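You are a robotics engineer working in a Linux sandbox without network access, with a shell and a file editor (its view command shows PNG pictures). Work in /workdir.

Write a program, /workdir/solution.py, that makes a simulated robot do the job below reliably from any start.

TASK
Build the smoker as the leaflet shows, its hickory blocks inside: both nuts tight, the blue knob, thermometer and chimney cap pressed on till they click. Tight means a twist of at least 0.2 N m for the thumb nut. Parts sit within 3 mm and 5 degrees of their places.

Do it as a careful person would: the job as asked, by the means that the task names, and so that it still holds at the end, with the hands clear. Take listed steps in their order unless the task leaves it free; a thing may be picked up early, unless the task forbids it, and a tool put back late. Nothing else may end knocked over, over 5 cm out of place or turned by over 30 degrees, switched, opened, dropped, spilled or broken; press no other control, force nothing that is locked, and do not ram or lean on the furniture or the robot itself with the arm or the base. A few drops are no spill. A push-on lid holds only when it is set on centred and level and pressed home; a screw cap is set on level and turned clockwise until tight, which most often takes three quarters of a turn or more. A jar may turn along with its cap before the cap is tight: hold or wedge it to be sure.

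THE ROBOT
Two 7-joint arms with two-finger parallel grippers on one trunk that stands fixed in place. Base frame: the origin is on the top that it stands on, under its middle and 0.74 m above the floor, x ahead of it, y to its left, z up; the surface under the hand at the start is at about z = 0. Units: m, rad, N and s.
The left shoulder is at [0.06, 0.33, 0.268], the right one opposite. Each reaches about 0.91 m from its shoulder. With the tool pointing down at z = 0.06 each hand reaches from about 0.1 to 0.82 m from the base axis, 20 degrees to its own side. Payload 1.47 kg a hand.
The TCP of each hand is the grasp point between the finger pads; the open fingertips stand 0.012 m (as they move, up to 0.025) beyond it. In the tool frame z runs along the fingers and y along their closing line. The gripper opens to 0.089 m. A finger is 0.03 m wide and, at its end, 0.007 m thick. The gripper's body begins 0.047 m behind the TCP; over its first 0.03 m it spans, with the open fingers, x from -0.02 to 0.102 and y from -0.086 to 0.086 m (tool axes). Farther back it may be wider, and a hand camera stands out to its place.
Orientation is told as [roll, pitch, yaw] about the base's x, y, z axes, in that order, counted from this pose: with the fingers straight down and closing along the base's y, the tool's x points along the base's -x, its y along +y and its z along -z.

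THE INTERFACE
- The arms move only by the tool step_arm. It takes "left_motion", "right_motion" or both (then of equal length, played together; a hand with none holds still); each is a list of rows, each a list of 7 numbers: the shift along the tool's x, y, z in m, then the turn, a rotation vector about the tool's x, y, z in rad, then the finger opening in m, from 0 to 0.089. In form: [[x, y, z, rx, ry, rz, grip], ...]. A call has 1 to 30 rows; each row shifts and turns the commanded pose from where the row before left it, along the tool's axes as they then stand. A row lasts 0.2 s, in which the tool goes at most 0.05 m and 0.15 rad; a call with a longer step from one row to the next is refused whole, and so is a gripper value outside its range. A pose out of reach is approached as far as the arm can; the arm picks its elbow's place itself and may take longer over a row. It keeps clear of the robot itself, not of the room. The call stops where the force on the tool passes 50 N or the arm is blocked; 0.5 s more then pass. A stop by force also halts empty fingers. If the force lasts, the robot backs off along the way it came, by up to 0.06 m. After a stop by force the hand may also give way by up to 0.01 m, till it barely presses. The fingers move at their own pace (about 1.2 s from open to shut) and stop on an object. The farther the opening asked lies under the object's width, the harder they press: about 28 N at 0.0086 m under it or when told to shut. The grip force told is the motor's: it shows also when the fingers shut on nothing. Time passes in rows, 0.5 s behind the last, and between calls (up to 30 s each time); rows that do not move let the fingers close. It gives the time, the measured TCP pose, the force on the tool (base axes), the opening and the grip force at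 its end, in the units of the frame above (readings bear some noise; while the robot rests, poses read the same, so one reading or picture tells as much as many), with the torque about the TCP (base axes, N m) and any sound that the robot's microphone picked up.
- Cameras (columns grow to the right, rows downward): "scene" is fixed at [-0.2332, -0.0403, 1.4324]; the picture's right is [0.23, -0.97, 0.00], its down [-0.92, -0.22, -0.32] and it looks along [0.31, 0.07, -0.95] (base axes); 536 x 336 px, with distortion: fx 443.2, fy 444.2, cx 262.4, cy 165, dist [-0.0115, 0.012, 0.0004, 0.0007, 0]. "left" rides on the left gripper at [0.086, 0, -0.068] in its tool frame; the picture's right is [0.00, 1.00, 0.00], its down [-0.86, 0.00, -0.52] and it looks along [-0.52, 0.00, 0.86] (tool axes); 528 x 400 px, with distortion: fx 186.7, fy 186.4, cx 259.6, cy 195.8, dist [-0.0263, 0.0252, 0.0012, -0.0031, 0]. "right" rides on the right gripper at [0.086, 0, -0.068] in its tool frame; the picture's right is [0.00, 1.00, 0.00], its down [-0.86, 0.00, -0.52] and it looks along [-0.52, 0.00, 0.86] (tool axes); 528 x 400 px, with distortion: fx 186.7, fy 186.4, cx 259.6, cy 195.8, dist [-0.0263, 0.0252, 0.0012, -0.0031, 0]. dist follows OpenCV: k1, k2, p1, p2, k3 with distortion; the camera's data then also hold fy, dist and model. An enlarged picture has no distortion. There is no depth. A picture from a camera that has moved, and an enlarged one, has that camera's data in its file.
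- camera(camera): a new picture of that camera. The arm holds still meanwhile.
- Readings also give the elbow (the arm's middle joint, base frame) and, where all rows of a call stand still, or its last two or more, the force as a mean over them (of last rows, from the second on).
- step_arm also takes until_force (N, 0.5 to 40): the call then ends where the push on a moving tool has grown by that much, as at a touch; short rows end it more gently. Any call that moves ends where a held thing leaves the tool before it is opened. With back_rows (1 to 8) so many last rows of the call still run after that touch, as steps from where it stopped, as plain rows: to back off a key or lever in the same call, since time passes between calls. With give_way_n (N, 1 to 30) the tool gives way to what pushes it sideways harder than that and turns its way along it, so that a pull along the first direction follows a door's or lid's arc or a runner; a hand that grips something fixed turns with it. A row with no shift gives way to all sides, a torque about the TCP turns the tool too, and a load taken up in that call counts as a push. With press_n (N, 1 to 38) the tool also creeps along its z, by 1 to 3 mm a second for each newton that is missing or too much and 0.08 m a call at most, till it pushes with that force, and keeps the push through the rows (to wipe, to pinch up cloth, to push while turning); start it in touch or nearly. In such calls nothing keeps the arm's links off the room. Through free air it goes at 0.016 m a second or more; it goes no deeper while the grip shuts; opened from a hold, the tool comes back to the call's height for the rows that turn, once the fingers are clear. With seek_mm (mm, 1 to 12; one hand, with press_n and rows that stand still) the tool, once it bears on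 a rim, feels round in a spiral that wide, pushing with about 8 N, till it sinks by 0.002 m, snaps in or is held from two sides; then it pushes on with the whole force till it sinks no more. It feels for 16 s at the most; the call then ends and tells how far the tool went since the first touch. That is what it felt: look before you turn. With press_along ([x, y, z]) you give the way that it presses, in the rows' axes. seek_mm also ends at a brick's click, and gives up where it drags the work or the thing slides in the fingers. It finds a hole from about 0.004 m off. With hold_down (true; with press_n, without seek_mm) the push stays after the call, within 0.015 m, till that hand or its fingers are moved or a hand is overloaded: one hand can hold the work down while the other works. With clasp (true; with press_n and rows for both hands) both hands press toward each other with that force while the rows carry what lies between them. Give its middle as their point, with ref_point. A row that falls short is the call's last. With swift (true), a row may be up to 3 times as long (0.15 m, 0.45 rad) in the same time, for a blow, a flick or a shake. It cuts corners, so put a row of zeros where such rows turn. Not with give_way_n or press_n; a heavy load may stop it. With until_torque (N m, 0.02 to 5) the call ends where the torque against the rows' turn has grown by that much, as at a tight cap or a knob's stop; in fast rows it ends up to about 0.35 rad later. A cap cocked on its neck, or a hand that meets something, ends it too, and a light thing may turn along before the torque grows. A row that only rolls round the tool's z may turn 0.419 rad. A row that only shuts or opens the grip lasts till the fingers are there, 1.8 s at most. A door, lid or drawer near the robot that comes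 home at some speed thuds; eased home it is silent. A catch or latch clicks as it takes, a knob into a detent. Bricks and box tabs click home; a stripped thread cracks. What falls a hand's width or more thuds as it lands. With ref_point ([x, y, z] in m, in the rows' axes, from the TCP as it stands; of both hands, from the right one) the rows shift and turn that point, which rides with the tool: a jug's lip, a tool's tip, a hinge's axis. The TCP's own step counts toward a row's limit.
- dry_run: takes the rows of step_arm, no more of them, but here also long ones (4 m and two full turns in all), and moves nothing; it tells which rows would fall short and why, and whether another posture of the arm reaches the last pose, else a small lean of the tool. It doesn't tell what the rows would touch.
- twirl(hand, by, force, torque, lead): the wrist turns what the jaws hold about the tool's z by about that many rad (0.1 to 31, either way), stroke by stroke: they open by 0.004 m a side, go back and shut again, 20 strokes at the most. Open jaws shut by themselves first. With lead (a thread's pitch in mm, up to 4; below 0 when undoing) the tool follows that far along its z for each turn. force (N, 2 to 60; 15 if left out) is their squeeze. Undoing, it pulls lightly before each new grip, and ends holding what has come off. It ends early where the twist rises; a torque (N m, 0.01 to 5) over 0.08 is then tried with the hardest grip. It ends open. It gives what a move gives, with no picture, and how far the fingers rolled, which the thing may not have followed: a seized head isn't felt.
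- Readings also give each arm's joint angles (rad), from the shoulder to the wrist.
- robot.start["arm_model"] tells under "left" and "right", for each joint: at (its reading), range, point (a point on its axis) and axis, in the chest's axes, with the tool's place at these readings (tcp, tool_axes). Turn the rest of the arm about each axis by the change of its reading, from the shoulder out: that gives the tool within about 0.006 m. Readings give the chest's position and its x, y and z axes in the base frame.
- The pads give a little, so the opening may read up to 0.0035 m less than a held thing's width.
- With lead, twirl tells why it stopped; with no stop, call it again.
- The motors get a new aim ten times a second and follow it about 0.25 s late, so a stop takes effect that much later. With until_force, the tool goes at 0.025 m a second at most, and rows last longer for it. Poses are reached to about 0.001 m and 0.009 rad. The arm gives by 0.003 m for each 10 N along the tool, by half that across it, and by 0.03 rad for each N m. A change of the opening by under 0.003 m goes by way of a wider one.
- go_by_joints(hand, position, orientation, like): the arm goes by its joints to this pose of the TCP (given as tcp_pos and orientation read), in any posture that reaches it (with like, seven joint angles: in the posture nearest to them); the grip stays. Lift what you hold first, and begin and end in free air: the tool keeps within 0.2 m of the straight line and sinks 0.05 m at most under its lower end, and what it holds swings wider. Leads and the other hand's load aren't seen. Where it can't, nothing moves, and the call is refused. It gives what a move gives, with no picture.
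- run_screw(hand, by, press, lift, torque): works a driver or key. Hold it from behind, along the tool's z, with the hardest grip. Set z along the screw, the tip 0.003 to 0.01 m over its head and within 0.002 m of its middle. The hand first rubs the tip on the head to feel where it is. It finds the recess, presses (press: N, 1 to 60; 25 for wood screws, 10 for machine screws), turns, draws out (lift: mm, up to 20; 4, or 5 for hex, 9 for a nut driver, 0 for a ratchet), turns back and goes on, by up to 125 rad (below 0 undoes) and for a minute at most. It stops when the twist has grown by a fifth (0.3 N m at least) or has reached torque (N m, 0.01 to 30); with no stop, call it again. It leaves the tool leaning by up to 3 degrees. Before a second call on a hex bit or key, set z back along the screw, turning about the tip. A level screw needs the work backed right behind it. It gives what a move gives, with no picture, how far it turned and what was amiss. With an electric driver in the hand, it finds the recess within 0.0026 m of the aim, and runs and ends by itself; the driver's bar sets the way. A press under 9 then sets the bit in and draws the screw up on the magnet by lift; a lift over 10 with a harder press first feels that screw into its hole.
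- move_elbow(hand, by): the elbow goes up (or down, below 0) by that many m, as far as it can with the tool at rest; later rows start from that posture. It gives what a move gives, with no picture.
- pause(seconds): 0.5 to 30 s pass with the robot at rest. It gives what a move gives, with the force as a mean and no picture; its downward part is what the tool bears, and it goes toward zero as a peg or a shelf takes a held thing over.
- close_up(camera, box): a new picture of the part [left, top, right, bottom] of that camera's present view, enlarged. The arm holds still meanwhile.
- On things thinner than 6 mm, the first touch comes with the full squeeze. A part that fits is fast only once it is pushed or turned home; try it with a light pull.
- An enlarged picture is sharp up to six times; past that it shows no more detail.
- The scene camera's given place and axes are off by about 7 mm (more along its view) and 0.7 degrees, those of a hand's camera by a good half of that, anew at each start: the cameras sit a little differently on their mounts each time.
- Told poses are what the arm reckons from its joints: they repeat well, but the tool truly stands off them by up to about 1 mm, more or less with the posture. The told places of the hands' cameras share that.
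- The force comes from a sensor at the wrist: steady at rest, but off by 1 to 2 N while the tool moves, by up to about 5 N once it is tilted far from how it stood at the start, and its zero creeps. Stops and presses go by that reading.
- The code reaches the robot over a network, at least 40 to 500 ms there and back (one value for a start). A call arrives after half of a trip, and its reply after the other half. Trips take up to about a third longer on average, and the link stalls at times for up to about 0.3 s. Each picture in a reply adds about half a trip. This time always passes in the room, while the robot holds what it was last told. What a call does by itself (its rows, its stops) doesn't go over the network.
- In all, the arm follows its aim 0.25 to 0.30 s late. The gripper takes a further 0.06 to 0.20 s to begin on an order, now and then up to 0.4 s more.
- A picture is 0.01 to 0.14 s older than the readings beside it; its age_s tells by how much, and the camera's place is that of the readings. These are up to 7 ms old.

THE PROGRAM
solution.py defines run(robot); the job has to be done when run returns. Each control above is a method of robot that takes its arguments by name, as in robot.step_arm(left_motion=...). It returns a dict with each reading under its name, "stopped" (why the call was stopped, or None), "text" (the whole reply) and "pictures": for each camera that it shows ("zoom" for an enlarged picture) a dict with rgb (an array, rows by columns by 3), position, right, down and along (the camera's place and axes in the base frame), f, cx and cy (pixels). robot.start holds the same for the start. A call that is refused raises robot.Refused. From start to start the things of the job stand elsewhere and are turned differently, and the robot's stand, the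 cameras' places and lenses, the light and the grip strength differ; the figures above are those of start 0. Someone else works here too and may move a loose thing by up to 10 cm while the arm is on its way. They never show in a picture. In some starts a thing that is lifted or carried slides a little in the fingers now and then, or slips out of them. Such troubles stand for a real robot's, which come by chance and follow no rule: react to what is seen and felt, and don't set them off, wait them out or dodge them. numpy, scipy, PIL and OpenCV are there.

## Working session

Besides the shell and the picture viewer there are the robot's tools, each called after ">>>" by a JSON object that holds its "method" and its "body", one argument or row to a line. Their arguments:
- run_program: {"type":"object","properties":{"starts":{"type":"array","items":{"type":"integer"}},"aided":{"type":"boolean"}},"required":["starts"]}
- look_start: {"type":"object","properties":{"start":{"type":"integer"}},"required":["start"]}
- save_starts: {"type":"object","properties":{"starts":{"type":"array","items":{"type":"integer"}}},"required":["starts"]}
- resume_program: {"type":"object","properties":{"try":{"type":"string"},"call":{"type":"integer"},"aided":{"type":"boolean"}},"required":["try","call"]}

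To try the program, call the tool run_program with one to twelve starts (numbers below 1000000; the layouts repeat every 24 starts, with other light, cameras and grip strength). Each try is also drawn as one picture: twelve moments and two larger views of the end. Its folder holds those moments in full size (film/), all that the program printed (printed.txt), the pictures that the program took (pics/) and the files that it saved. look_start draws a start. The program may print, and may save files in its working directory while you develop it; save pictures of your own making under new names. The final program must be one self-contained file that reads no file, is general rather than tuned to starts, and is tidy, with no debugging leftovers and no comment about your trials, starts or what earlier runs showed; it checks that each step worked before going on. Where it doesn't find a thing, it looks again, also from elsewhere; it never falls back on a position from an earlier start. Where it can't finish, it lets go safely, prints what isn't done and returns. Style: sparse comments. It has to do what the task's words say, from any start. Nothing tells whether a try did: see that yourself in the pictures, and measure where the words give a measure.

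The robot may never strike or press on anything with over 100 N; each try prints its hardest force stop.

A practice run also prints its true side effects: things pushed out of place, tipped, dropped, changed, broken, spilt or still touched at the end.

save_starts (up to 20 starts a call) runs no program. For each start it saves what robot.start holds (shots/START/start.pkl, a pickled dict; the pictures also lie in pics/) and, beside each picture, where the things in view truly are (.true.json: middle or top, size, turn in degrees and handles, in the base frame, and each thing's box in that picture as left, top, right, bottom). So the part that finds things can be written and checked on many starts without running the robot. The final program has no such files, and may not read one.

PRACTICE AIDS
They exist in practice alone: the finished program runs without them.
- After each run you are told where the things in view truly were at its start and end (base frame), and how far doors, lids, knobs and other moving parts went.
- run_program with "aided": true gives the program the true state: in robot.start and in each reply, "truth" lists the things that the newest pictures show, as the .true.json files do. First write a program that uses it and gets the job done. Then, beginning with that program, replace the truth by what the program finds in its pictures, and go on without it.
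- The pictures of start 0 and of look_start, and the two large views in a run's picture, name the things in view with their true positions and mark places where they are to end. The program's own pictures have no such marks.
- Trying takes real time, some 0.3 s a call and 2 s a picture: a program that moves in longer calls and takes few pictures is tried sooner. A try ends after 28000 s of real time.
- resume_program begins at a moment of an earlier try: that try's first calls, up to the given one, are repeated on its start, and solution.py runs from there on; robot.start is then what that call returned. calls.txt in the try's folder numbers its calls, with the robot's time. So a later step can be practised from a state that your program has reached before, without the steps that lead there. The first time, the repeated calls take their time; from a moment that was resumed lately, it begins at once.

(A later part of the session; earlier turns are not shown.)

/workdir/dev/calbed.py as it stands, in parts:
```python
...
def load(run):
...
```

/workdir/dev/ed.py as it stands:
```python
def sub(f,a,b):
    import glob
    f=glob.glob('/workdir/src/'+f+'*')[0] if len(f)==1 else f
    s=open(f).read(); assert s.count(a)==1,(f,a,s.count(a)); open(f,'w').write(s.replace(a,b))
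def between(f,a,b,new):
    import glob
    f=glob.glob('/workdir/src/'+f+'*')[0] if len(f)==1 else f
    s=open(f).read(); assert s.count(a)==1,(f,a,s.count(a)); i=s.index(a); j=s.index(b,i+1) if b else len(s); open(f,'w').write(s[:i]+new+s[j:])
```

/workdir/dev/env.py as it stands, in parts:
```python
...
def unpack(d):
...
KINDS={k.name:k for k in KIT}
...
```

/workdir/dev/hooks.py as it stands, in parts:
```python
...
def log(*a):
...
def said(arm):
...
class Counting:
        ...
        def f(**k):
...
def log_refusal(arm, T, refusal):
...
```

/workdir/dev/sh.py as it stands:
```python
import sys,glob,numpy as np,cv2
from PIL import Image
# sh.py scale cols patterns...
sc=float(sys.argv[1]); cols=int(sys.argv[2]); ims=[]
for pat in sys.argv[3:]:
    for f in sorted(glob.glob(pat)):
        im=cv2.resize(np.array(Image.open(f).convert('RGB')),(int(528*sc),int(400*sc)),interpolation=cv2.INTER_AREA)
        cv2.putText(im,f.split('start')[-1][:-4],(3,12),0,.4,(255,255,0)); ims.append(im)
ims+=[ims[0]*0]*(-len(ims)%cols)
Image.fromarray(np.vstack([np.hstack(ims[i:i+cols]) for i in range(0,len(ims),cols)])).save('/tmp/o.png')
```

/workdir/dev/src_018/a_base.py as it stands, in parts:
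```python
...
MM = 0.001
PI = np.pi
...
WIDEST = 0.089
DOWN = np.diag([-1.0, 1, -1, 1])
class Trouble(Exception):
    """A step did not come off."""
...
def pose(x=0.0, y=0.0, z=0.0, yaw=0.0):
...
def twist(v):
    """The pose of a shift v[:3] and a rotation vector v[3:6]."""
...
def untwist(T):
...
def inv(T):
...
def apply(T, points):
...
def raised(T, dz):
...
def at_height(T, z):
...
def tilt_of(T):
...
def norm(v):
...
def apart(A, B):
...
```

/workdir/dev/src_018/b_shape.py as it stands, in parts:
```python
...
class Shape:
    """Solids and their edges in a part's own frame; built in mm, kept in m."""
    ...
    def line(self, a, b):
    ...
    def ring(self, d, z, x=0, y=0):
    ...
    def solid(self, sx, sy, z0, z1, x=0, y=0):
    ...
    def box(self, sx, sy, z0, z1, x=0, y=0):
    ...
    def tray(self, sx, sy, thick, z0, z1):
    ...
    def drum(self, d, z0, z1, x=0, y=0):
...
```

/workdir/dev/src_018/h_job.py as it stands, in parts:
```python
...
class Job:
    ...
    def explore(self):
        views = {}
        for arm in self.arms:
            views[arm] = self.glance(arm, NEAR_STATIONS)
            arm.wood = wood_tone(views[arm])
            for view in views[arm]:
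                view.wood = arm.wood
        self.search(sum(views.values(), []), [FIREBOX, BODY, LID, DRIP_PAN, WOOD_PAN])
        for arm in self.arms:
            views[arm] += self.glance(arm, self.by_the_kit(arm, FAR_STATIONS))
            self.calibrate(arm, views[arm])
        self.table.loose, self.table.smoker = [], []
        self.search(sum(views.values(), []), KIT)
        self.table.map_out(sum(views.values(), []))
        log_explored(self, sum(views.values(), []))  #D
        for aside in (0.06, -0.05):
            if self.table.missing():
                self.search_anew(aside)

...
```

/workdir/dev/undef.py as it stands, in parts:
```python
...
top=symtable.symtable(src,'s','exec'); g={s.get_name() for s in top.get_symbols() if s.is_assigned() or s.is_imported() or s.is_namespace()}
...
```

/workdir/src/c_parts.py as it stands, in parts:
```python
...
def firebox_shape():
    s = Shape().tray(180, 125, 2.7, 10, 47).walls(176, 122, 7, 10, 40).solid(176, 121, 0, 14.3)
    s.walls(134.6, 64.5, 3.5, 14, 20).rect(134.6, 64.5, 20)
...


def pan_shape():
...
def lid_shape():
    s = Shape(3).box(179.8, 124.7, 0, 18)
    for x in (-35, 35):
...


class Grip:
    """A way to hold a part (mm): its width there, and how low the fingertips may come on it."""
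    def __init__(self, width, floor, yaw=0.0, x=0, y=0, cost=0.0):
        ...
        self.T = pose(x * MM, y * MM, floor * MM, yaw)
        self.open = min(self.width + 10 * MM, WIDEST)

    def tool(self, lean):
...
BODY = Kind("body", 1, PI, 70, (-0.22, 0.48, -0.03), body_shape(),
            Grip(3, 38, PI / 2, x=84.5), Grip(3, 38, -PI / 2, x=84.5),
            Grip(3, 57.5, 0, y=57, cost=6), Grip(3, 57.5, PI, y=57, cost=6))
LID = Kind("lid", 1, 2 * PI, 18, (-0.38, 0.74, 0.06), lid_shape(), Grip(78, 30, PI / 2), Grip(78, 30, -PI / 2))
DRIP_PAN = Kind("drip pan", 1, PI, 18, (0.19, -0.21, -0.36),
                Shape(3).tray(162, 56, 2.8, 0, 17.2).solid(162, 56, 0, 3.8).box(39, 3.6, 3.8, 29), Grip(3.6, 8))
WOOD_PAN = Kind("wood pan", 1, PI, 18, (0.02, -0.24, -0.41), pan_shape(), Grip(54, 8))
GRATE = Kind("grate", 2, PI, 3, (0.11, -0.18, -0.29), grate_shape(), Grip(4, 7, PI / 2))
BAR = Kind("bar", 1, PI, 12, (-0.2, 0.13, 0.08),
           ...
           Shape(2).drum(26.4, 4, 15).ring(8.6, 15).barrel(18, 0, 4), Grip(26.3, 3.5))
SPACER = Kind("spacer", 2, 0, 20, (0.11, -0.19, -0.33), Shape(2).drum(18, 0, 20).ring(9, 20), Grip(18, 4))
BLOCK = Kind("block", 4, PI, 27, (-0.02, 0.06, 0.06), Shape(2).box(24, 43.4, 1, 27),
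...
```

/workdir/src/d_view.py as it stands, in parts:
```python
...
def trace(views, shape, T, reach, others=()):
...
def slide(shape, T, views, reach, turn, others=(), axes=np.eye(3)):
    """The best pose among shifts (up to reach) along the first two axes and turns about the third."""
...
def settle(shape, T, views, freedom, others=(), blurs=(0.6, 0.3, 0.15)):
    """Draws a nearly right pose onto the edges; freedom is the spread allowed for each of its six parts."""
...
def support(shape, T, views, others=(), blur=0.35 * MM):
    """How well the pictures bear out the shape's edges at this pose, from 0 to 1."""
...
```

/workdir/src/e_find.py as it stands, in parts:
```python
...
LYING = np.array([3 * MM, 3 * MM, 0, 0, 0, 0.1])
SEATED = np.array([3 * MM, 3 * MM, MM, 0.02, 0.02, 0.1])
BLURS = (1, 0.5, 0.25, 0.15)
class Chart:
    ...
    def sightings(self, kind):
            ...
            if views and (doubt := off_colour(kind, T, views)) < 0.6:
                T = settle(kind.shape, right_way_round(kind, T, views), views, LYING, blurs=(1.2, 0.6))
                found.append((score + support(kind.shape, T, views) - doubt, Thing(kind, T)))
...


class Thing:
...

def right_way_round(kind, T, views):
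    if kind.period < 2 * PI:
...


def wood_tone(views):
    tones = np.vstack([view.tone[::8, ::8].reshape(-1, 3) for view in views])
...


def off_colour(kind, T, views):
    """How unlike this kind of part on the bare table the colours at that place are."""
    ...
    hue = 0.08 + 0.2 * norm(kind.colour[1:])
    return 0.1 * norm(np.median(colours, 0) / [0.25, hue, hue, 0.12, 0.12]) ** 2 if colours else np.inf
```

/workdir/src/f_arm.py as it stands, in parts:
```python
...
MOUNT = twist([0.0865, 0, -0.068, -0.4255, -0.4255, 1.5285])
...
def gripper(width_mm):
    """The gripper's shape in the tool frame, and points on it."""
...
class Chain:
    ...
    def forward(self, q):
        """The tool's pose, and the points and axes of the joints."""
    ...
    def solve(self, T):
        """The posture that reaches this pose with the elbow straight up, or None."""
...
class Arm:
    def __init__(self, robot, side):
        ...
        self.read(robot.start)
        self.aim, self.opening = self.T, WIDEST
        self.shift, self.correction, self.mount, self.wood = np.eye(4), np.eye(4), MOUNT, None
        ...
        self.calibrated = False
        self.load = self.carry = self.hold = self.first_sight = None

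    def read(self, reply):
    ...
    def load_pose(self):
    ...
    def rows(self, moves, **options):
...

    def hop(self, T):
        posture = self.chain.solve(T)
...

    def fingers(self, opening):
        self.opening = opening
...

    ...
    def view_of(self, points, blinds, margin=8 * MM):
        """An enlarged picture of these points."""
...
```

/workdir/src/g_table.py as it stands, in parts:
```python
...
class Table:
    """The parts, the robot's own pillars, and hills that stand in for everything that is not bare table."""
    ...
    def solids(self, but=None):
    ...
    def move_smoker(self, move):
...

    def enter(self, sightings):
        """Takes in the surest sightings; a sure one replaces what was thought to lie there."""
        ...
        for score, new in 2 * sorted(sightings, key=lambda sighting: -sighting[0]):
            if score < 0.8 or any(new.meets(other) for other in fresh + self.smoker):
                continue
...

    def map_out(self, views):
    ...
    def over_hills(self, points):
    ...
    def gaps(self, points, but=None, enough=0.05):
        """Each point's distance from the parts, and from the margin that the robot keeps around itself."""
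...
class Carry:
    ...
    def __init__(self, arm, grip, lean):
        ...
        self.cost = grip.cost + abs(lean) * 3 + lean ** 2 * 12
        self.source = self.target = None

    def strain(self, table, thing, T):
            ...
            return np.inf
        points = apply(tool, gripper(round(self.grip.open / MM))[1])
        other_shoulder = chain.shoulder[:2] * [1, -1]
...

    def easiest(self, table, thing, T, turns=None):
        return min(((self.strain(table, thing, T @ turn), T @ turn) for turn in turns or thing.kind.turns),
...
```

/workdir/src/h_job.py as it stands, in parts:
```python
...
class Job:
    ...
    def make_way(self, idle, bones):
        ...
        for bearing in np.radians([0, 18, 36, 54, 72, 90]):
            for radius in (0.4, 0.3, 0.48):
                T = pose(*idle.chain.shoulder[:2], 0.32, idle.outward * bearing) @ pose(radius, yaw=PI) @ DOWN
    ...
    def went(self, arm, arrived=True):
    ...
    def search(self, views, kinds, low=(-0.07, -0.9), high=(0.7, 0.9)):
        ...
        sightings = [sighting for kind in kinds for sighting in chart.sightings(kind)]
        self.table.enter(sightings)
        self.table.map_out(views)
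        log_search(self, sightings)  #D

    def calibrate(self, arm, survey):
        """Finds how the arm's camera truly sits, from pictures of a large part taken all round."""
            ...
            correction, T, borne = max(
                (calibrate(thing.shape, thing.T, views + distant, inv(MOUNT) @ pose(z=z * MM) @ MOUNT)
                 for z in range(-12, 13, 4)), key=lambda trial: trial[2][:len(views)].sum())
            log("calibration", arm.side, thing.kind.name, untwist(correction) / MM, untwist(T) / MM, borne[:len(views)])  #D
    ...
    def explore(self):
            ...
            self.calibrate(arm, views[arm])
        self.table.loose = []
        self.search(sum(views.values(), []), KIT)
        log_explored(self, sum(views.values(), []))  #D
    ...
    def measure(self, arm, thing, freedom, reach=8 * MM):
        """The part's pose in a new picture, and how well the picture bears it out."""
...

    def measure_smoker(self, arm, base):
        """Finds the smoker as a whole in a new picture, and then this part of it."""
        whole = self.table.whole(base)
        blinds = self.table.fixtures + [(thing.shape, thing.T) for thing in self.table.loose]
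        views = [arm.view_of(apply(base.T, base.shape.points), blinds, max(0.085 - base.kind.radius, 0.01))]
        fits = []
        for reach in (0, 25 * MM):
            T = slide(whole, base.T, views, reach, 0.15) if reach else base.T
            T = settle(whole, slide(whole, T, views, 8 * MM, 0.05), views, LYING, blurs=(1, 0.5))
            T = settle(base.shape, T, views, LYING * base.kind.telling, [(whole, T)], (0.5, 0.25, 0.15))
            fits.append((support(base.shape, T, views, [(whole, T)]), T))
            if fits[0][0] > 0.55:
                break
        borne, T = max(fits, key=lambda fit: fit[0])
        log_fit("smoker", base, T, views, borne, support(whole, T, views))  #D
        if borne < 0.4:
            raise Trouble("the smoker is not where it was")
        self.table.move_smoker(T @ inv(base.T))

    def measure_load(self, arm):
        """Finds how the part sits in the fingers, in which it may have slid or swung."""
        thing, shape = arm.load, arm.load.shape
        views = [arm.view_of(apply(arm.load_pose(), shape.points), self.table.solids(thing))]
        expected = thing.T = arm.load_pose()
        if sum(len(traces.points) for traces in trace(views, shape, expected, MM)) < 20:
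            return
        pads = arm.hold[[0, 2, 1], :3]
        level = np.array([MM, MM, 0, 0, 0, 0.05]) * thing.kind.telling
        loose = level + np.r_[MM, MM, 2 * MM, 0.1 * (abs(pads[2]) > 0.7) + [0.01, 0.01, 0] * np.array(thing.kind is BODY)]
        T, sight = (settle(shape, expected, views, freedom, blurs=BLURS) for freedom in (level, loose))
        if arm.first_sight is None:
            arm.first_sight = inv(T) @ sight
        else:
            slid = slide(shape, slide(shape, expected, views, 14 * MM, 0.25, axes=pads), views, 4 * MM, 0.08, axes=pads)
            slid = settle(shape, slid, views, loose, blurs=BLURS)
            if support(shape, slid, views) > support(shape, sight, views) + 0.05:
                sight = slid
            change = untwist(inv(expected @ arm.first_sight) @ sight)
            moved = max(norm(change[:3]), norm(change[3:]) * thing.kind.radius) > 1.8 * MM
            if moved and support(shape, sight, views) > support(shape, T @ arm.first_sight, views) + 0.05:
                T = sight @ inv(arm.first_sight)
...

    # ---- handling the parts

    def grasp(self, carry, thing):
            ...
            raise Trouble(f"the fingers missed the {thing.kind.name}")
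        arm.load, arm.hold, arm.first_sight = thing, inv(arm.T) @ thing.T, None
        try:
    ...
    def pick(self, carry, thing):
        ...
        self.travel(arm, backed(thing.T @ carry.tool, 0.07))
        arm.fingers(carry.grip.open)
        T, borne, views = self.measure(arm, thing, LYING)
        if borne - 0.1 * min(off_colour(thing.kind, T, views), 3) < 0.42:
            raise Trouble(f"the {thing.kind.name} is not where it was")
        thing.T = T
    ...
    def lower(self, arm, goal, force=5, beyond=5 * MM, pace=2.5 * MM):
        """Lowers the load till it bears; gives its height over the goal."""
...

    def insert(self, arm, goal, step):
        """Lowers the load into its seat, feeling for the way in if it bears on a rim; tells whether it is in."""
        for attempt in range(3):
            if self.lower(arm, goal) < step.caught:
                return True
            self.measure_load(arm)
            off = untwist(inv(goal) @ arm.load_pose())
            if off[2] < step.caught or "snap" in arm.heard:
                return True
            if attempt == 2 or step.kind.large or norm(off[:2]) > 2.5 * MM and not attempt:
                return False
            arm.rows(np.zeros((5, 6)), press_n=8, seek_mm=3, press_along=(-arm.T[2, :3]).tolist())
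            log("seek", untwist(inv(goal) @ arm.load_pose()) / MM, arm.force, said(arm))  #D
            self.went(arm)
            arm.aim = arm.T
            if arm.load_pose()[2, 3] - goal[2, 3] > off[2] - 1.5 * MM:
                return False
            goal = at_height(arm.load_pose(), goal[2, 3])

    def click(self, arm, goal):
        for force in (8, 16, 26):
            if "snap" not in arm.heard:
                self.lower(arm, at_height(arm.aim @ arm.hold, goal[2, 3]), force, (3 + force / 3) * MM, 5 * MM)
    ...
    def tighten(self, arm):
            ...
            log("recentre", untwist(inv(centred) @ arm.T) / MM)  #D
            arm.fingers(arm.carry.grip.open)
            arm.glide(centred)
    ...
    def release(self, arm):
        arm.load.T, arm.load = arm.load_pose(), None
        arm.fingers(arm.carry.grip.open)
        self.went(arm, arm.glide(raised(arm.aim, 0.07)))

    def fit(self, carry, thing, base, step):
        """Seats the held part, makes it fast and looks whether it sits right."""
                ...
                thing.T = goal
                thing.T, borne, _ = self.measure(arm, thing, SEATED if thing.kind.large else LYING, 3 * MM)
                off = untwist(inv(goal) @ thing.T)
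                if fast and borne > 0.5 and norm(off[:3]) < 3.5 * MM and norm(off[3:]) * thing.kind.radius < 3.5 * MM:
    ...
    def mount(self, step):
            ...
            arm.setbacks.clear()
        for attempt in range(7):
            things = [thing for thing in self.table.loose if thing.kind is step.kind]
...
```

View /workdir/runs/019_start59/film.png

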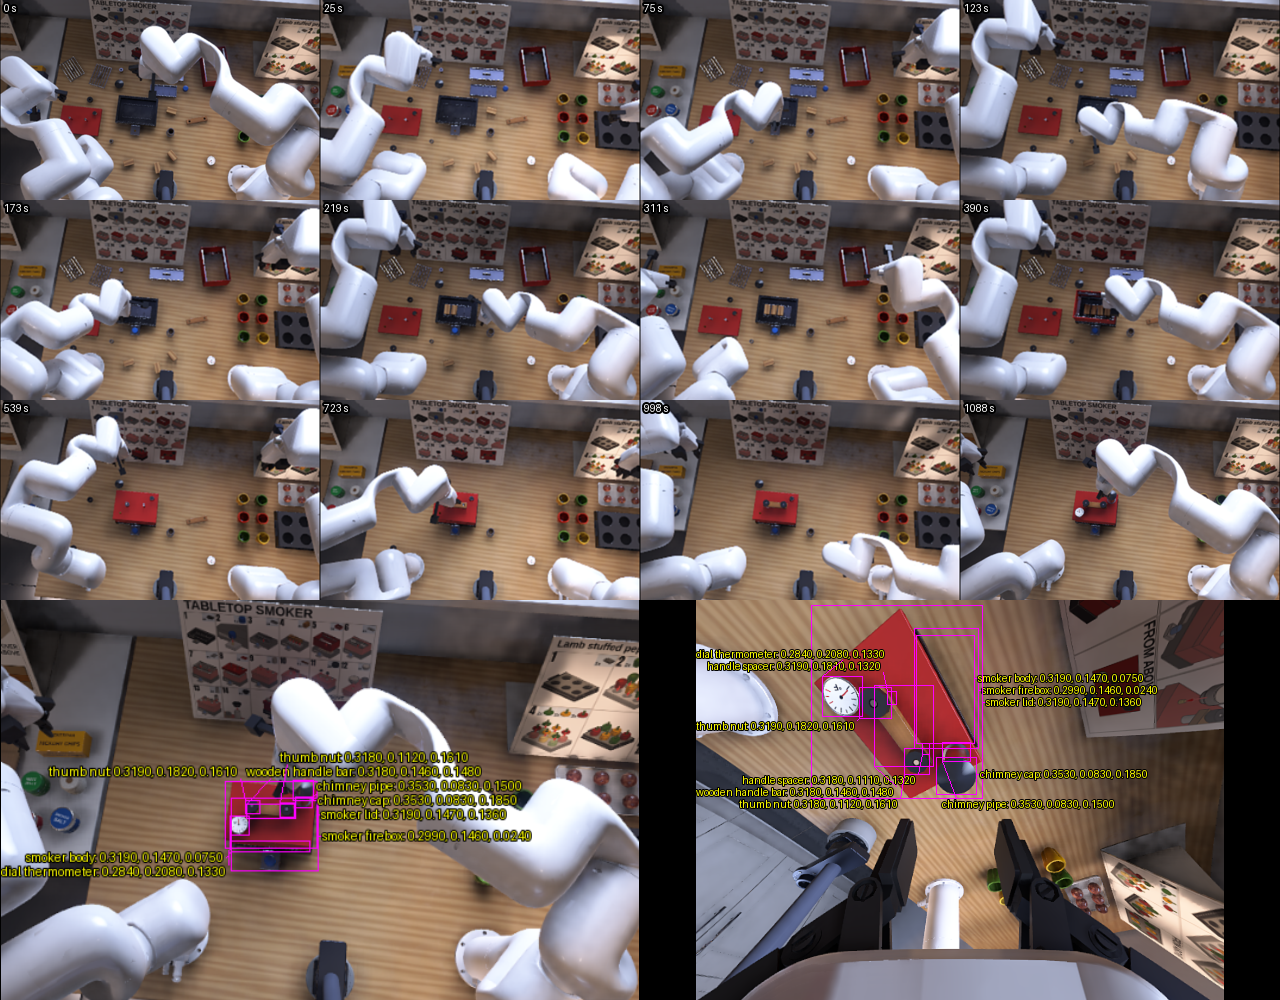

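```bash
cd /workdir && cp -r src dev/src_019 && cat > /tmp/e.py <<'E'
exec(open('dev/ed.py').read())
# models and grips
sub('c',"Shape().tray(180, 125, 2.7, 10, 47)","Shape().tray(179.6, 124.7, 2.7, 10, 47)")
sub('c',"box(179.8, 124.7, 0, 18)","box(180.3, 125.1, 0, 18)")
sub('c',"Grip(3, 38, PI / 2, x=84.5), Grip(3, 38, -PI / 2, x=84.5)","Grip(3, 28, PI / 2, x=84.5), Grip(3, 28, -PI / 2, x=84.5)")
sub('c',"Grip(78, 30, PI / 2), Grip(78, 30, -PI / 2)","Grip(78, 22, PI / 2), Grip(78, 22, -PI / 2)")
sub('c',"pan_shape(), Grip(54, 8))","pan_shape(),\n                Grip(54, 4), Grip(54, 4, x=40, cost=5), Grip(54, 4, x=-40, cost=5), Grip(2.8, 6, PI / 2, cost=10))")
sub('c',"drum(18, 0, 20).ring(9, 20)","drum(18, 0, 20.3).ring(9, 20.3)")
sub('c',"        self.open = min(self.width + 10 * MM, WIDEST)\n","")
sub('e',"    return 0.1 * norm(np.median(colours, 0) / [0.25, hue, hue, 0.12, 0.12]) ** 2 if colours else np.inf",
"    weight = 0.04 if kind.large else 0.1\n    return weight * norm(np.median(colours, 0) / [0.25, hue, hue, 0.12, 0.12]) ** 2 if colours else np.inf")
# opening
sub('g',"        self.source = self.target = None\n","        self.opening = grip.width + 5 * MM\n        self.source = self.target = None\n")
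sub('g',"self.grip.open","self.opening")
sub('g',"    def easiest(self",'''    def widen(self, table, thing, T):
        """Chooses the opening: as wide as the neighbours of the part allow."""
        for spare in (10, 8, 6, 4.5):
            self.opening = self.grip.width + spare * MM
            if table.gaps(apply(T @ self.tool, gripper(round(self.opening / MM))[1]), thing).min() > 2 * MM:
                break
        return self.opening

    def easiest(self''')
sub('h',"""        arm.fingers(carry.grip.open)
        T, borne""","""        arm.fingers(carry.widen(self.table, thing, thing.T))
        T, borne""")
sub('h',"""        arm.load.T, arm.load = arm.load_pose(), None
        arm.fingers(arm.carry.grip.open)
""","""        thing, arm.load = arm.load, None
        thing.T = arm.load_pose()
        arm.fingers(arm.carry.widen(self.table, thing, thing.T))
""")
s=open('src/h_job.py').read().replace("arm.carry.grip.open","arm.carry.opening"); open('src/h_job.py','w').write(s)
# sightings on the table only
sub('h',"        self.table.enter(sightings)\n        self.table.map_out(views)\n","        self.table.map_out(views)\n        self.table.enter(sightings)\n        self.table.map_out([])\n")
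sub('g',"            if score < 0.8 or any(","            if score < 0.76 or not self.bears(new) or any(")
sub('g',"    def enter(self",'''    def bears(self, thing):
        """Whether the thing lies on the table, with bare top on most sides."""
        turn = np.arange(16) * PI / 8
        around = apply(thing.T, (thing.kind.radius + 0.015) * np.c_[np.cos(turn), np.sin(turn), 0 * turn])
        return (self.over_hills(around) > -0.1).mean() > 0.6

    def enter(self''')
# firebox the right way round
sub('h',"""                (calibrate(thing.shape, thing.T, views + distant, inv(MOUNT) @ pose(z=z * MM) @ MOUNT)
                 for z in range(-12, 13, 4)), key""","""                (calibrate(thing.shape, T, views + distant, inv(MOUNT) @ pose(z=z * MM) @ MOUNT)
                 for T in both_ways(thing.kind, thing.T) for z in range(-12, 13, 4)),
                key""")
between('e','def right_way_round','def wood_tone','''def both_ways(kind, T):
    return [T, T @ pose(yaw=PI)] if kind.period > PI else [T]


def right_way_round(kind, T, views):
    fits = [settle(kind.shape, turned, views, LYING, blurs=(1.2, 0.6)) for turned in both_ways(kind, T)]
    return max(fits, key=lambda fit: support(kind.shape, fit, views, blur=0.7 * MM))


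''')
sub('e',"settle(kind.shape, right_way_round(kind, T, views), views, LYING, blurs=(1.2, 0.6))","right_way_round(kind, T, views)")
sub('h',"        self.table.loose = []\n","        self.table.loose, self.table.smoker = [], []\n")
sub('h',"""        if borne - 0.1 * min(off_colour(thing.kind, T, views), 3) < 0.42:
""","""        turned = (inv(T) @ right_way_round(thing.kind, T, views))[0, 0] < 0
        if turned or borne - 0.1 * min(off_colour(thing.kind, T, views), 3) < 0.42:
""")
# smoker
between('h','    def measure_smoker','    # ---- handling','''    def measure_smoker(self, arm, base):
        """Finds the smoker as a whole in a new picture, and then this part of it."""
        firebox = self.table.smoker[0]
        whole = self.table.whole(firebox)
        blinds = self.table.fixtures + [(thing.shape, thing.T) for thing in self.table.loose]
        views = [arm.view_of(apply(base.T, base.shape.points), blinds, max(0.085 - base.kind.radius, 0.01))]
        fits = []
        for reach in (0, 25 * MM):
            T = slide(whole, firebox.T, views, reach, 0.15) if reach else firebox.T
            move = settle(whole, slide(whole, T, views, 8 * MM, 0.05), views, LYING, blurs=(1, 0.5)) @ inv(firebox.T)
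            others = [(part.shape, move @ part.T) for part in self.table.smoker if part is not base]
            T = slide(base.shape, move @ base.T, views, 3.5 * MM, 0.015, others)
            T = settle(base.shape, T, views, LYING * base.kind.telling, others, (0.5, 0.25, 0.15))
            fits.append((support(base.shape, T, views, others), T, move))
            if fits[0][0] > 0.55:
                break
        borne, T, move = max(fits, key=lambda fit: fit[0])
        log_fit("smoker", base, T, views, borne, untwist(T)[[0, 1, 5]] / MM)  #D
        if borne < 0.4:
            raise Trouble("the smoker is not where it was")
        self.table.move_smoker(move)
        base.T = T

    def measure_load(self, arm):
        """Finds how the part sits in the fingers, in which it may have slid or swung."""
        thing, shape = arm.load, arm.load.shape
        points, blinds = apply(arm.load_pose(), shape.points), self.table.solids(thing)
        views = [arm.view_of(points, blinds)]
        thing.T = arm.load_pose()
        if sum(len(traces.points) for traces in trace(views, shape, thing.T, MM)) < 20:
            return
        freedom = np.array([2 * MM, 2 * MM, MM, 0.01, 0.02, 0.05] if thing.kind is BODY else [MM, MM, 0, 0, 0, 0.05])
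        T = settle(shape, thing.T, views, freedom * thing.kind.telling, blurs=BLURS)
        borne = support(shape, T, views)
        if arm.borne and (borne < arm.borne - 0.1 or apart(T, thing.T) > 1.3 * MM):
            wider = [arm.view_of(np.vstack([points, points - [0, 0, 0.02]]), blinds)]
            slid = slipped(thing, arm.T @ pose(z=0.012), views + wider)
            log("slide?", borne, arm.borne, support(shape, slid, views + wider), support(shape, T, views + wider))  #D
            if support(shape, slid, views + wider) > support(shape, T, views + wider) + 0.1:
                T, borne = slid, support(shape, slid, views + wider)
                log("SLID", untwist(inv(thing.T) @ T) / MM)  #D
        log_fit("load", thing, T, views, untwist(inv(T) @ settle(shape, T, views, np.array([2, 2, 2, 0, 0, 20]) * MM))[[0, 2]] / MM, "y", (inv(arm.T) @ T)[1, 3] / MM)  #D
        if borne < max(0.35, arm.borne - 0.28):
            raise Trouble(f"the {thing.kind.name} does not sit right in the fingers")
        thing.T, arm.hold, arm.borne = T, inv(arm.T) @ T, arm.borne or borne

''')
sub('e','def wood_tone','''def slipped(thing, pads, views):
    """The best fit among the poses that a part can take by sliding down and swinging between the pads."""
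    shape, axes = thing.shape, (inv(pads) @ thing.T)[[0, 2, 1], :3]
    freedom = np.r_[2 * MM, 2 * MM, 2 * MM, 0.1 * abs(axes[2, :2]), 0.03] * thing.kind.telling
    fits = []
    for drop in np.arange(0.004, min(shape.top(), 0.04), 0.014):
        for swing in (0, -0.4, 0.4):
            T = raised(pads @ twist([0, 0, 0, 0, swing, 0]) @ inv(pads) @ thing.T, -drop)
            T = slide(shape, slide(shape, T, views, 12 * MM, 0.22, axes=axes), views, 4 * MM, 0.08, axes=axes)
            fits.append(settle(shape, T, views, freedom, blurs=BLURS))
    return max(fits, key=lambda T: support(shape, T, views) - 0.1 * norm(untwist(inv(thing.T) @ T)[3:]))


def wood_tone''')
sub('h',"arm.load, arm.hold, arm.first_sight = thing, inv(arm.T) @ thing.T, None","arm.load, arm.hold, arm.borne = thing, inv(arm.T) @ thing.T, 0")
sub('f',"self.hold = self.first_sight = None","self.hold = self.borne = None")
between('h','    def insert(self','    def click','''    def insert(self, arm, goal, step):
        """Lowers the load into its seat, feeling for the way in if it bears on a rim; tells whether it is in."""
        last = np.inf
        for _ in range(3):
            if self.lower(arm, goal) < step.caught and not step.kind.large:
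                return True
            self.measure_load(arm)
            lean = tilt_of(arm.load_pose()) * step.kind.radius
            height = arm.load_pose()[2, 3] - goal[2, 3]
            log("  height", height / MM, lean / MM)  #D
            if "snap" in arm.heard or height + 0.5 * lean < step.caught:
                return True
            if height > last - 1.5 * MM or lean > 5 * MM or apart(arm.load_pose(), goal) > 2.5 * MM:
                break
            last = height
            arm.jiggle() if step.kind.large else arm.seek()
            log("seek", untwist(inv(goal) @ arm.load_pose()) / MM, arm.force, said(arm))  #D
            self.went(arm)
            goal = at_height(arm.aim @ arm.hold, goal[2, 3])
        return False

''')
sub('f','    def fingers(self','''    def seek(self):
        self.rows(np.zeros((5, 6)), press_n=8, seek_mm=3, press_along=(-self.T[2, :3]).tolist())
        self.aim = self.T

    def jiggle(self):
        """Circles outward and back with a light push downward."""
        turn = np.linspace(0, 8 * PI, 29)
        radius = 2.5 * MM * np.sin(turn / 8)
        path = np.c_[radius * np.cos(turn), radius * np.sin(turn), 0 * turn] @ self.aim[:3, :3]
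        self.rows(np.diff(np.c_[path, 0 * path], axis=0), press_n=3, press_along=(-self.T[2, :3]).tolist())
        self.aim = self.T

    def fingers(self''')
sub('h',"""                thing.T, borne, _ = self.measure(arm, thing, SEATED if thing.kind.large else LYING, 3 * MM)
""","""                thing.T, borne, views = self.measure(arm, thing, LYING, 3 * MM)
                if borne < 0.5:
                    thing.T = settle(thing.shape, thing.T, views, SEATED, blurs=BLURS)
                    borne = support(thing.shape, thing.T, views)
""")
# refusals
between('f','    def hop(self','    def seek','''    def hop(self, T, may_split=True):
        """Goes to a pose by the joints; tells whether it got there."""
        posture = self.chain.solve(T)
        if posture is None:
            raise Trouble("a pose is out of reach")
        angles = Rotation.from_matrix((T @ DOWN)[:3, :3]).as_euler("xyz")
        try:
            self.read(self.robot.go_by_joints(hand=self.side, position=T[:3, 3].tolist(), orientation=angles.tolist(),
                                              like=posture.tolist()))
        except self.robot.Refused as refusal:
            log_refusal(self, T, refusal)  #D
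            if not may_split:
                raise Trouble(f"the {self.side} arm found no way") from refusal
            halfway = self.chain.forward((self.q + posture) / 2)[0]
            return self.hop(at_height(halfway, max(halfway[2, 3], T[2, 3]) + 0.04), False) and self.hop(T, False)
        self.aim = self.T if self.stopped else T
        return not self.stopped

''')
sub('h',"for radius in (0.4, 0.3, 0.48):","for radius in (0.4, 0.35, 0.48):")
sub('h',"for attempt in range(7):","for _ in range(8):")
E
python3 /tmp/e.py && dev/build.sh && python3 dev/undef.py
cat > dev/smokerbed.py <<'E'
exec(open('/workdir/dev/env.py').read())
TR={55:dict(firebox=(310,125),body=(310,125),lid=(309,125)),56:dict(firebox=(310,325),body=(309,326),lid=(310,325)),57:dict(firebox=(313.6,241),body=(313,242),lid=(313,241)),58:dict(firebox=(293,68.5),body=(293,69),lid=(293,68)),59:dict(firebox=(320.5,145.6),body=(319,147),lid=(319,147)),60:dict(firebox=(320.5,40.4),body=(320,41),lid=(320,40)),61:dict(firebox=(291.5,27),body=(292,27),lid=(292,27)),62:dict(firebox=(309.6,25),body=(309,24),lid=(309,23))}
class A: pass
for st,tr in TR.items():
    d=f'/workdir/runs/019_start{st}/'; out=[]; step=None
    for l in open(d+'log.txt',errors='ignore'):
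        if 'STEP' in l: step=int(l.split()[-1])
        m=re.search(r'fit\d+_smoker_(firebox|body)',l)
        if not m or step<6: continue
        D=pickle.load(open(d+m.group(0)+'.pkl','rb')); s=pickle.load(open(d+'state%02d.pkl'%step,'rb'))
        job=Job.__new__(Job); t=job.table=Table([]); t.smoker=[Thing(KINDS[n],T) for n,T in s['smoker']]
        base=[p for p in t.smoker if p.kind.name==m.group(1)][0]; t.move_smoker(D['T0']@inv(base.T))
        arm=A(); arm.view_of=lambda *a:unpack(D['views'][0]); B=[]
        log_fit=lambda tag,th,T,v,b,*a:B.append(b)
        job.measure_smoker(arm,base); x=np.array(tr[m.group(1)])
        out.append('%d: %.1f,%.1f>%.1f,%.1f(%.2f)'%(step,*(D['T'][:2,3]/MM-x),*(base.T[:2,3]/MM-x),B[0]))
    print(st,' '.join(out))
E
python3 dev/smokerbed.py
```

```text
1552 solution.py
unused set()
attrs never read {'__getattr__'}
attrs never set {'CELL', 'LOW', 'HIGH'}
long lines [573, 1049]
55 6: -0.6,-1.1>-0.5,1.7(0.61) 6: -0.4,-1.3>-0.3,1.7(0.59) 6: -0.2,-1.2>-0.1,1.4(0.61) 6: -0.6,-1.3>-0.5,1.3(0.59) 6: 0.7,-3.0>0.8,-0.3(0.69) 6: 0.2,-3.3>0.3,-0.5(0.65) 6: 0.3,-3.1>0.5,-0.4(0.65) 6: 0.3,-2.5>0.5,-0.0(0.67) 6: -1.2,-2.9>-1.3,-0.2(0.61) 7: -0.6,0.2>-0.6,0.2(0.67) 7: -0.6,0.3>-0.6,0.2(0.68) 7: -0.9,0.1>-0.9,0.1(0.67) 7: -0.8,0.2>-0.8,0.2(0.66) 7: 0.0,-0.1>0.0,3.9(0.64) 8: -0.2,-0.4>-0.2,-0.4(0.73) 9: -0.6,0.3>-0.6,0.3(0.77) 10: -0.1,-0.4>-0.1,-0.4(0.86)
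56 6: 1.0,0.4>1.1,0.4(0.69) 6: 1.1,0.7>1.2,0.6(0.70) 6: 0.9,0.6>1.0,0.5(0.69) 6: 1.0,0.7>1.1,0.6(0.69) 7: 1.4,0.7>1.4,-2.4(0.72) 7: 1.4,0.9>1.4,0.9(0.65) 7: 1.6,0.8>1.6,0.7(0.64) 7: 1.4,3.2>1.4,-2.4(0.73) 7: 1.4,-1.2>1.4,-1.2(0.77) 8: 1.8,-1.1>1.8,-1.1(0.77) 9: 1.8,-1.0>1.8,-1.0(0.76) 10: 1.5,-0.7>1.5,-0.7(0.83)
57 6: 1.2,0.9>1.3,1.0(0.69) 7: 1.3,-0.1>1.3,-0.1(0.84) 8: 1.6,-0.9>1.6,-0.9(0.68) 9: 1.5,-0.7>1.5,-0.7(0.73) 10: 0.7,-0.5>0.7,-0.5(0.88)
58 6: 0.0,-0.5>0.1,-0.4(0.60) 7: 1.6,-1.1>1.6,-1.1(0.83) 8: 0.4,-1.2>0.4,-1.2(0.81) 9: 0.2,-1.3>0.2,-1.3(0.74) 10: 0.6,-1.4>0.6,-1.4(0.90)
59 6: -0.3,1.0>-0.2,1.2(0.66) 7: 0.6,-0.1>0.6,-0.2(0.68) 8: 0.3,-0.1>0.3,-0.1(0.74) 9: 0.8,0.0>0.8,0.0(0.78) 10: 0.4,-0.4>0.4,-0.4(0.82)
60 6: 0.8,0.1>0.9,0.1(0.67) 7: 0.9,-0.3>0.9,-0.3(0.76) 8: 0.0,-0.7>0.0,-0.7(0.79) 9: 0.4,-0.1>0.4,-0.1(0.81) 10: 0.6,-0.4>0.6,-0.4(0.82)
61 6: 0.2,-0.1>0.1,0.0(0.64) 7: -0.6,-0.2>-0.6,-0.2(0.82) 8: -0.5,-0.4>-0.5,-0.4(0.74) 9: -0.1,0.4>-0.1,0.4(0.78) 9: -0.2,0.4>-0.2,0.4(0.79) 10: 0.0,-0.3>0.0,-0.3(0.82)
62 6: 0.0,-1.9>0.1,1.0(0.64) 7: 0.3,-0.1>0.3,-0.1(0.80) 8: 0.0,-0.1>0.0,-0.1(0.86) 9: -0.2,-0.0>-0.2,-0.0(0.85) 10: 0.3,-0.1>0.3,-0.1(0.89)
```

```bash
cd /workdir && for r in 55 56 57 58 59 60 61 62; do dev/lg 019_start$r 7 8 130 | grep -A1 gripped | grep load; done; python3 dev/sh.py 1.2 3 runs/019_start56/fit04[5-7]*.jpg runs/019_start56/fit06[01]*.jpg runs/019_start55/fit103*.jpg
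```

```text
 fit082_load_drip_pan [ 0.1 -0.9 0. -0. 0. -11.6] sup 0.508 0.7 [ 0.7 -0.7 3.3 0. -36.4 -10.7] y -0.755
 fit086_load_drip_pan [ 0.7 -0.6 0. -0. 0. 3.7] sup 0.44 0.657 [-0.4 -0. 2.2 -0. 13. -1.3] y -0.682
 fit090_load_drip_pan [ 0.2 -0. 0. -0. 0. -16.1] sup 0.469 0.643 [-0.6 0.6 2.5 0. -1.5 -9.9] y -0.856
 fit094_load_drip_pan [-0.49 -0.51 0. 0. 0. -1.42] sup 0.64 0.681 [-0.8 -0.5 0.2 0. 9.5 -0.4] y -0.146
 fit098_load_drip_pan [ 0.2 -0.2 0. 0. -0. -7.4] sup 0.585 0.669 [ 0.8 -0. 1.5 -0. -35.5 -3.4] y -0.304
 fit101_load_drip_pan [-0.5 0.1 0. 0. 0. 3.3] sup 0.605 0.702 [-0.7 0.3 0.7 -0. 7.6 0.3] y -0.33
 fit046_load_drip_pan [-0.54 -0.76 0. 0. 0. 0.53] sup 0.633 0.743 [-0.58 -0.67 0.99 0. -1.33 -0.08] y -0.793
 fit061_load_drip_pan [-0.1 0.3 0. 0. 0. 7.8] sup 0.609 0.683 [ 0.1 0.1 1.1 0. -1.7 5.2] y 0.503
 fit039_load_drip_pan [-0.3 0.5 0. 0. 0. -2.6] sup 0.589 0.737 [-0.3 0.3 1.3 0. -3.5 -5.2] y 0.47
 fit037_load_drip_pan [-0.5 0.2 0. -0. 0. -2.5] sup 0.66 0.788 [-0.57 0.28 1.08 -0. -1.29 -0.85] y 0.286
 fit048_load_drip_pan [-0.23 0.69 0. -0. 0. 0.62] sup 0.646 0.749 [-0.2 0.4 1.2 -0. -3.5 -4.9] y 0.45
 fit037_load_drip_pan [-0. -0.6 0. 0. 0. -6. ] sup 0.681 0.782 [-0. -0.6 0.8 -0. -0.9 -6.6] y -0.381
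 fit038_load_drip_pan [-0.18 0.37 0. -0. 0. -1.58] sup 0.649 0.789 [-0.24 0.41 1.03 0. -1.48 -0.98] y -0.014
 fit043_load_drip_pan [0.3 0.1 0. 0. 0. 2.4] sup 0.703 0.747 [ 0.2 0.2 0.5 -0. 3.5 3.4] y -0.136
```

View /tmp/o.png

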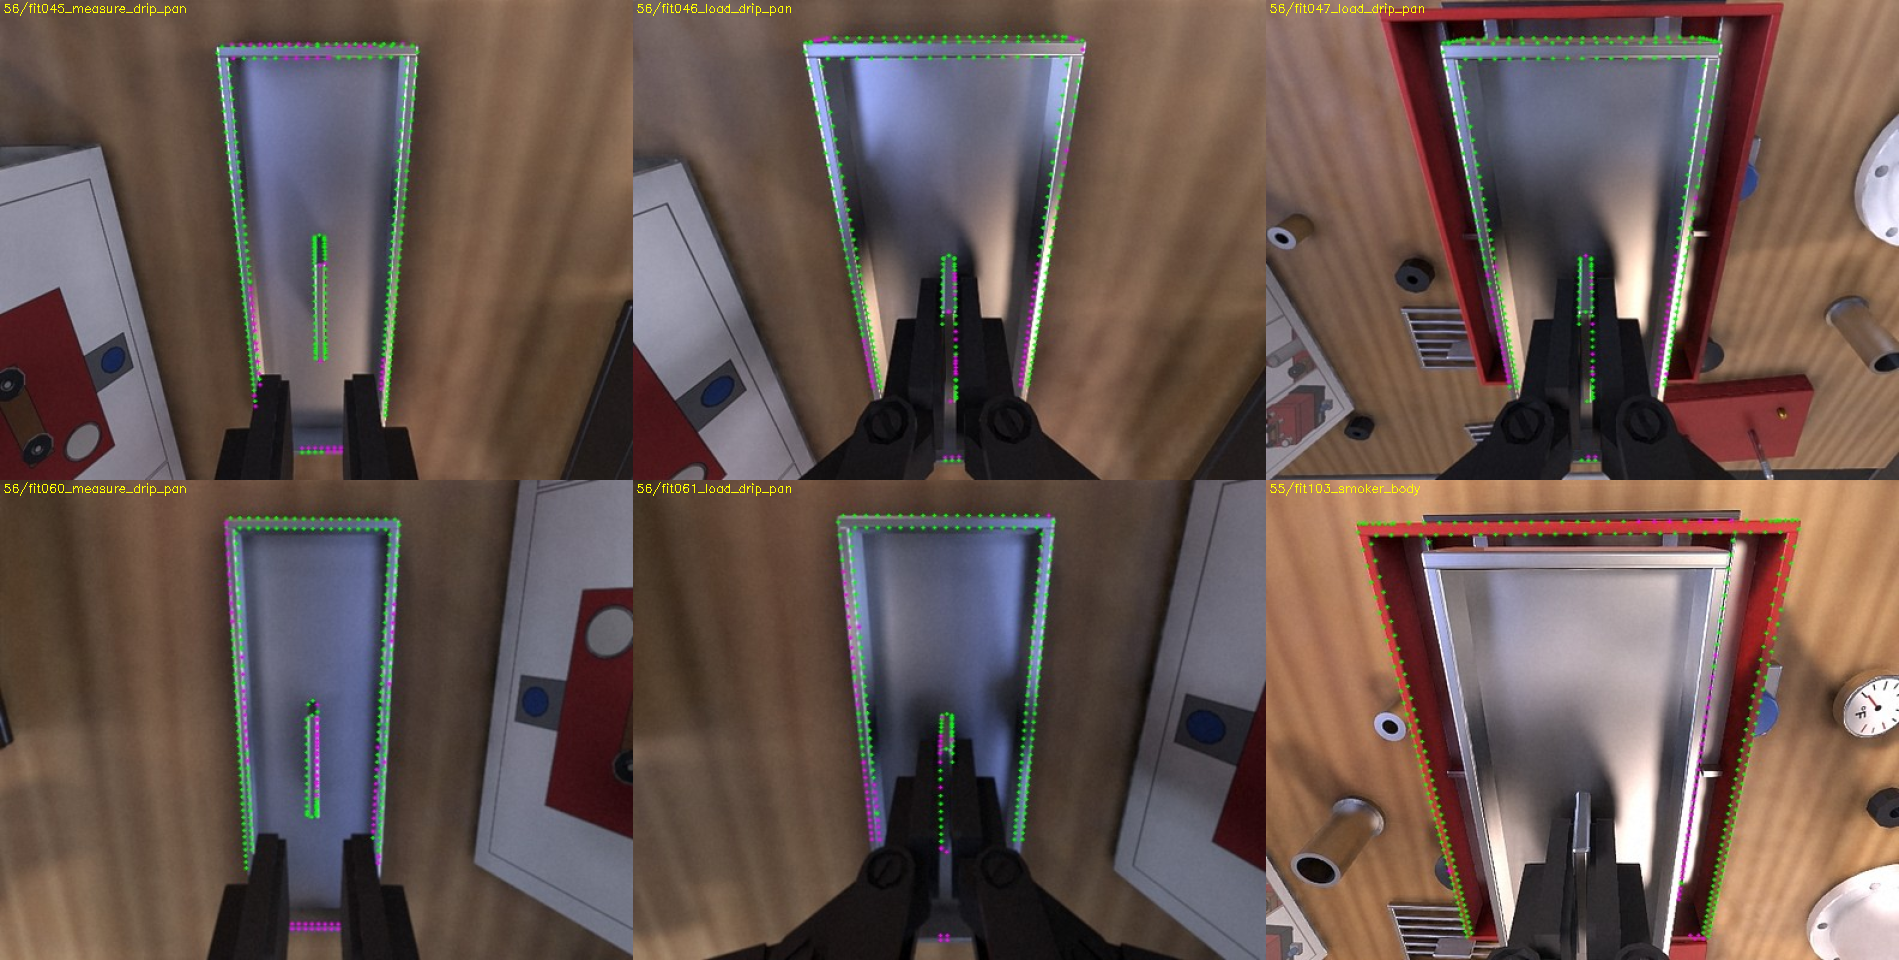

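```bash
cd /workdir && cat > /tmp/r.py <<'E'
__name__='x'; exec(open('/workdir/dev/refit.py').read())
fit('drip_pan',lambda a,b,t,z,z0:Shape(3).tray(a,b,t,z0,z).solid(a,b,z0,3.8).box(39,3.6,3.8,29),[162,56,2.8,17.6,0],[.1,.5,.5,1,.1],runs='019*',maxn=20,minsup=.6)
def body(a,b,t,z,ly,lz,sx,sz):
    s = Shape().tray(a,b,t, 0, z)
    for side in (-1, 1):
        s.solid(166, 55.5-ly, lz-4, lz, y=side * (55.5+ly)/2).line([-70, side * ly, lz], [70, side * ly, lz])
        s.solid(83-sx, 111, sz-3.5, sz, x=side * (83+sx)/2).line([side * sx, -28, sz], [side * sx, 28, sz])
    return s
fit('body',body,[172,117,2.7,70,47.5,50,71,18.5],[.1,.5,.5,.5,1,.3,1,.3],tags=('measure','smoker'),runs='019*',maxn=20,minsup=.68)
E
python3 /tmp/r.py; python3 dev/sh.py 1.2 3 $(ls runs/019_start5[678]/*measure_body.jpg)
```

```text
support 0.659 rms mm 0.162
drip_pan 20 [161.97  56.09   2.72  18.34  -0.14] [0.1  0.04 0.01 0.08 0.1 ]
   z [('8m', np.float64(-0.5)), ('1m', np.float64(-0.3)), ('0m', np.float64(-0.8)), ('2m', np.float64(-1.4)), ('5m', np.float64(-1.7)), ('5m', np.float64(-0.8)), ('5m', np.float64(-1.4)), ('7m', np.float64(-1.4)), ('6m', np.float64(-1.3)), ('8l', np.float64(-0.1)), ('1l', np.float64(-0.5)), ('0l', np.float64(-0.2)), ('2l', np.float64(-0.7)), ('2l', np.float64(-0.8)), ('5l', np.float64(-0.8)), ('5l', np.float64(-0.6)), ('9l', np.float64(0.7)), ('7l', np.float64(0.1)), ('6l', np.float64(0.1)), ('6l', np.float64(-0.1))]
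support 0.808 rms mm 0.129
body 20 [172.02 116.65   2.89  70.22  47.29  49.92  71.02  18.1 ] [0.1  0.07 0.01 0.13 0.03 0.13 0.05 0.14]
   z [('8m', np.float64(0.0)), ('1m', np.float64(-0.0)), ('0m', np.float64(-0.0)), ('2m', np.float64(-0.1)), ('5m', np.float64(0.3)), ('9m', np.float64(0.1)), ('7m', np.float64(0.4)), ('6m', np.float64(0.1)), ('8s', np.float64(-0.1)), ('8s', np.float64(0.7)), ('1s', np.float64(0.4)), ('1s', np.float64(0.6)), ('0s', np.float64(0.3)), ('0s', np.float64(-0.1)), ('2s', np.float64(0.2)), ('2s', np.float64(-0.0)), ('5s', np.float64(0.3)), ('5s', np.float64(0.6)), ('5s', np.float64(0.5)), ('9s', np.float64(0.0))]
```

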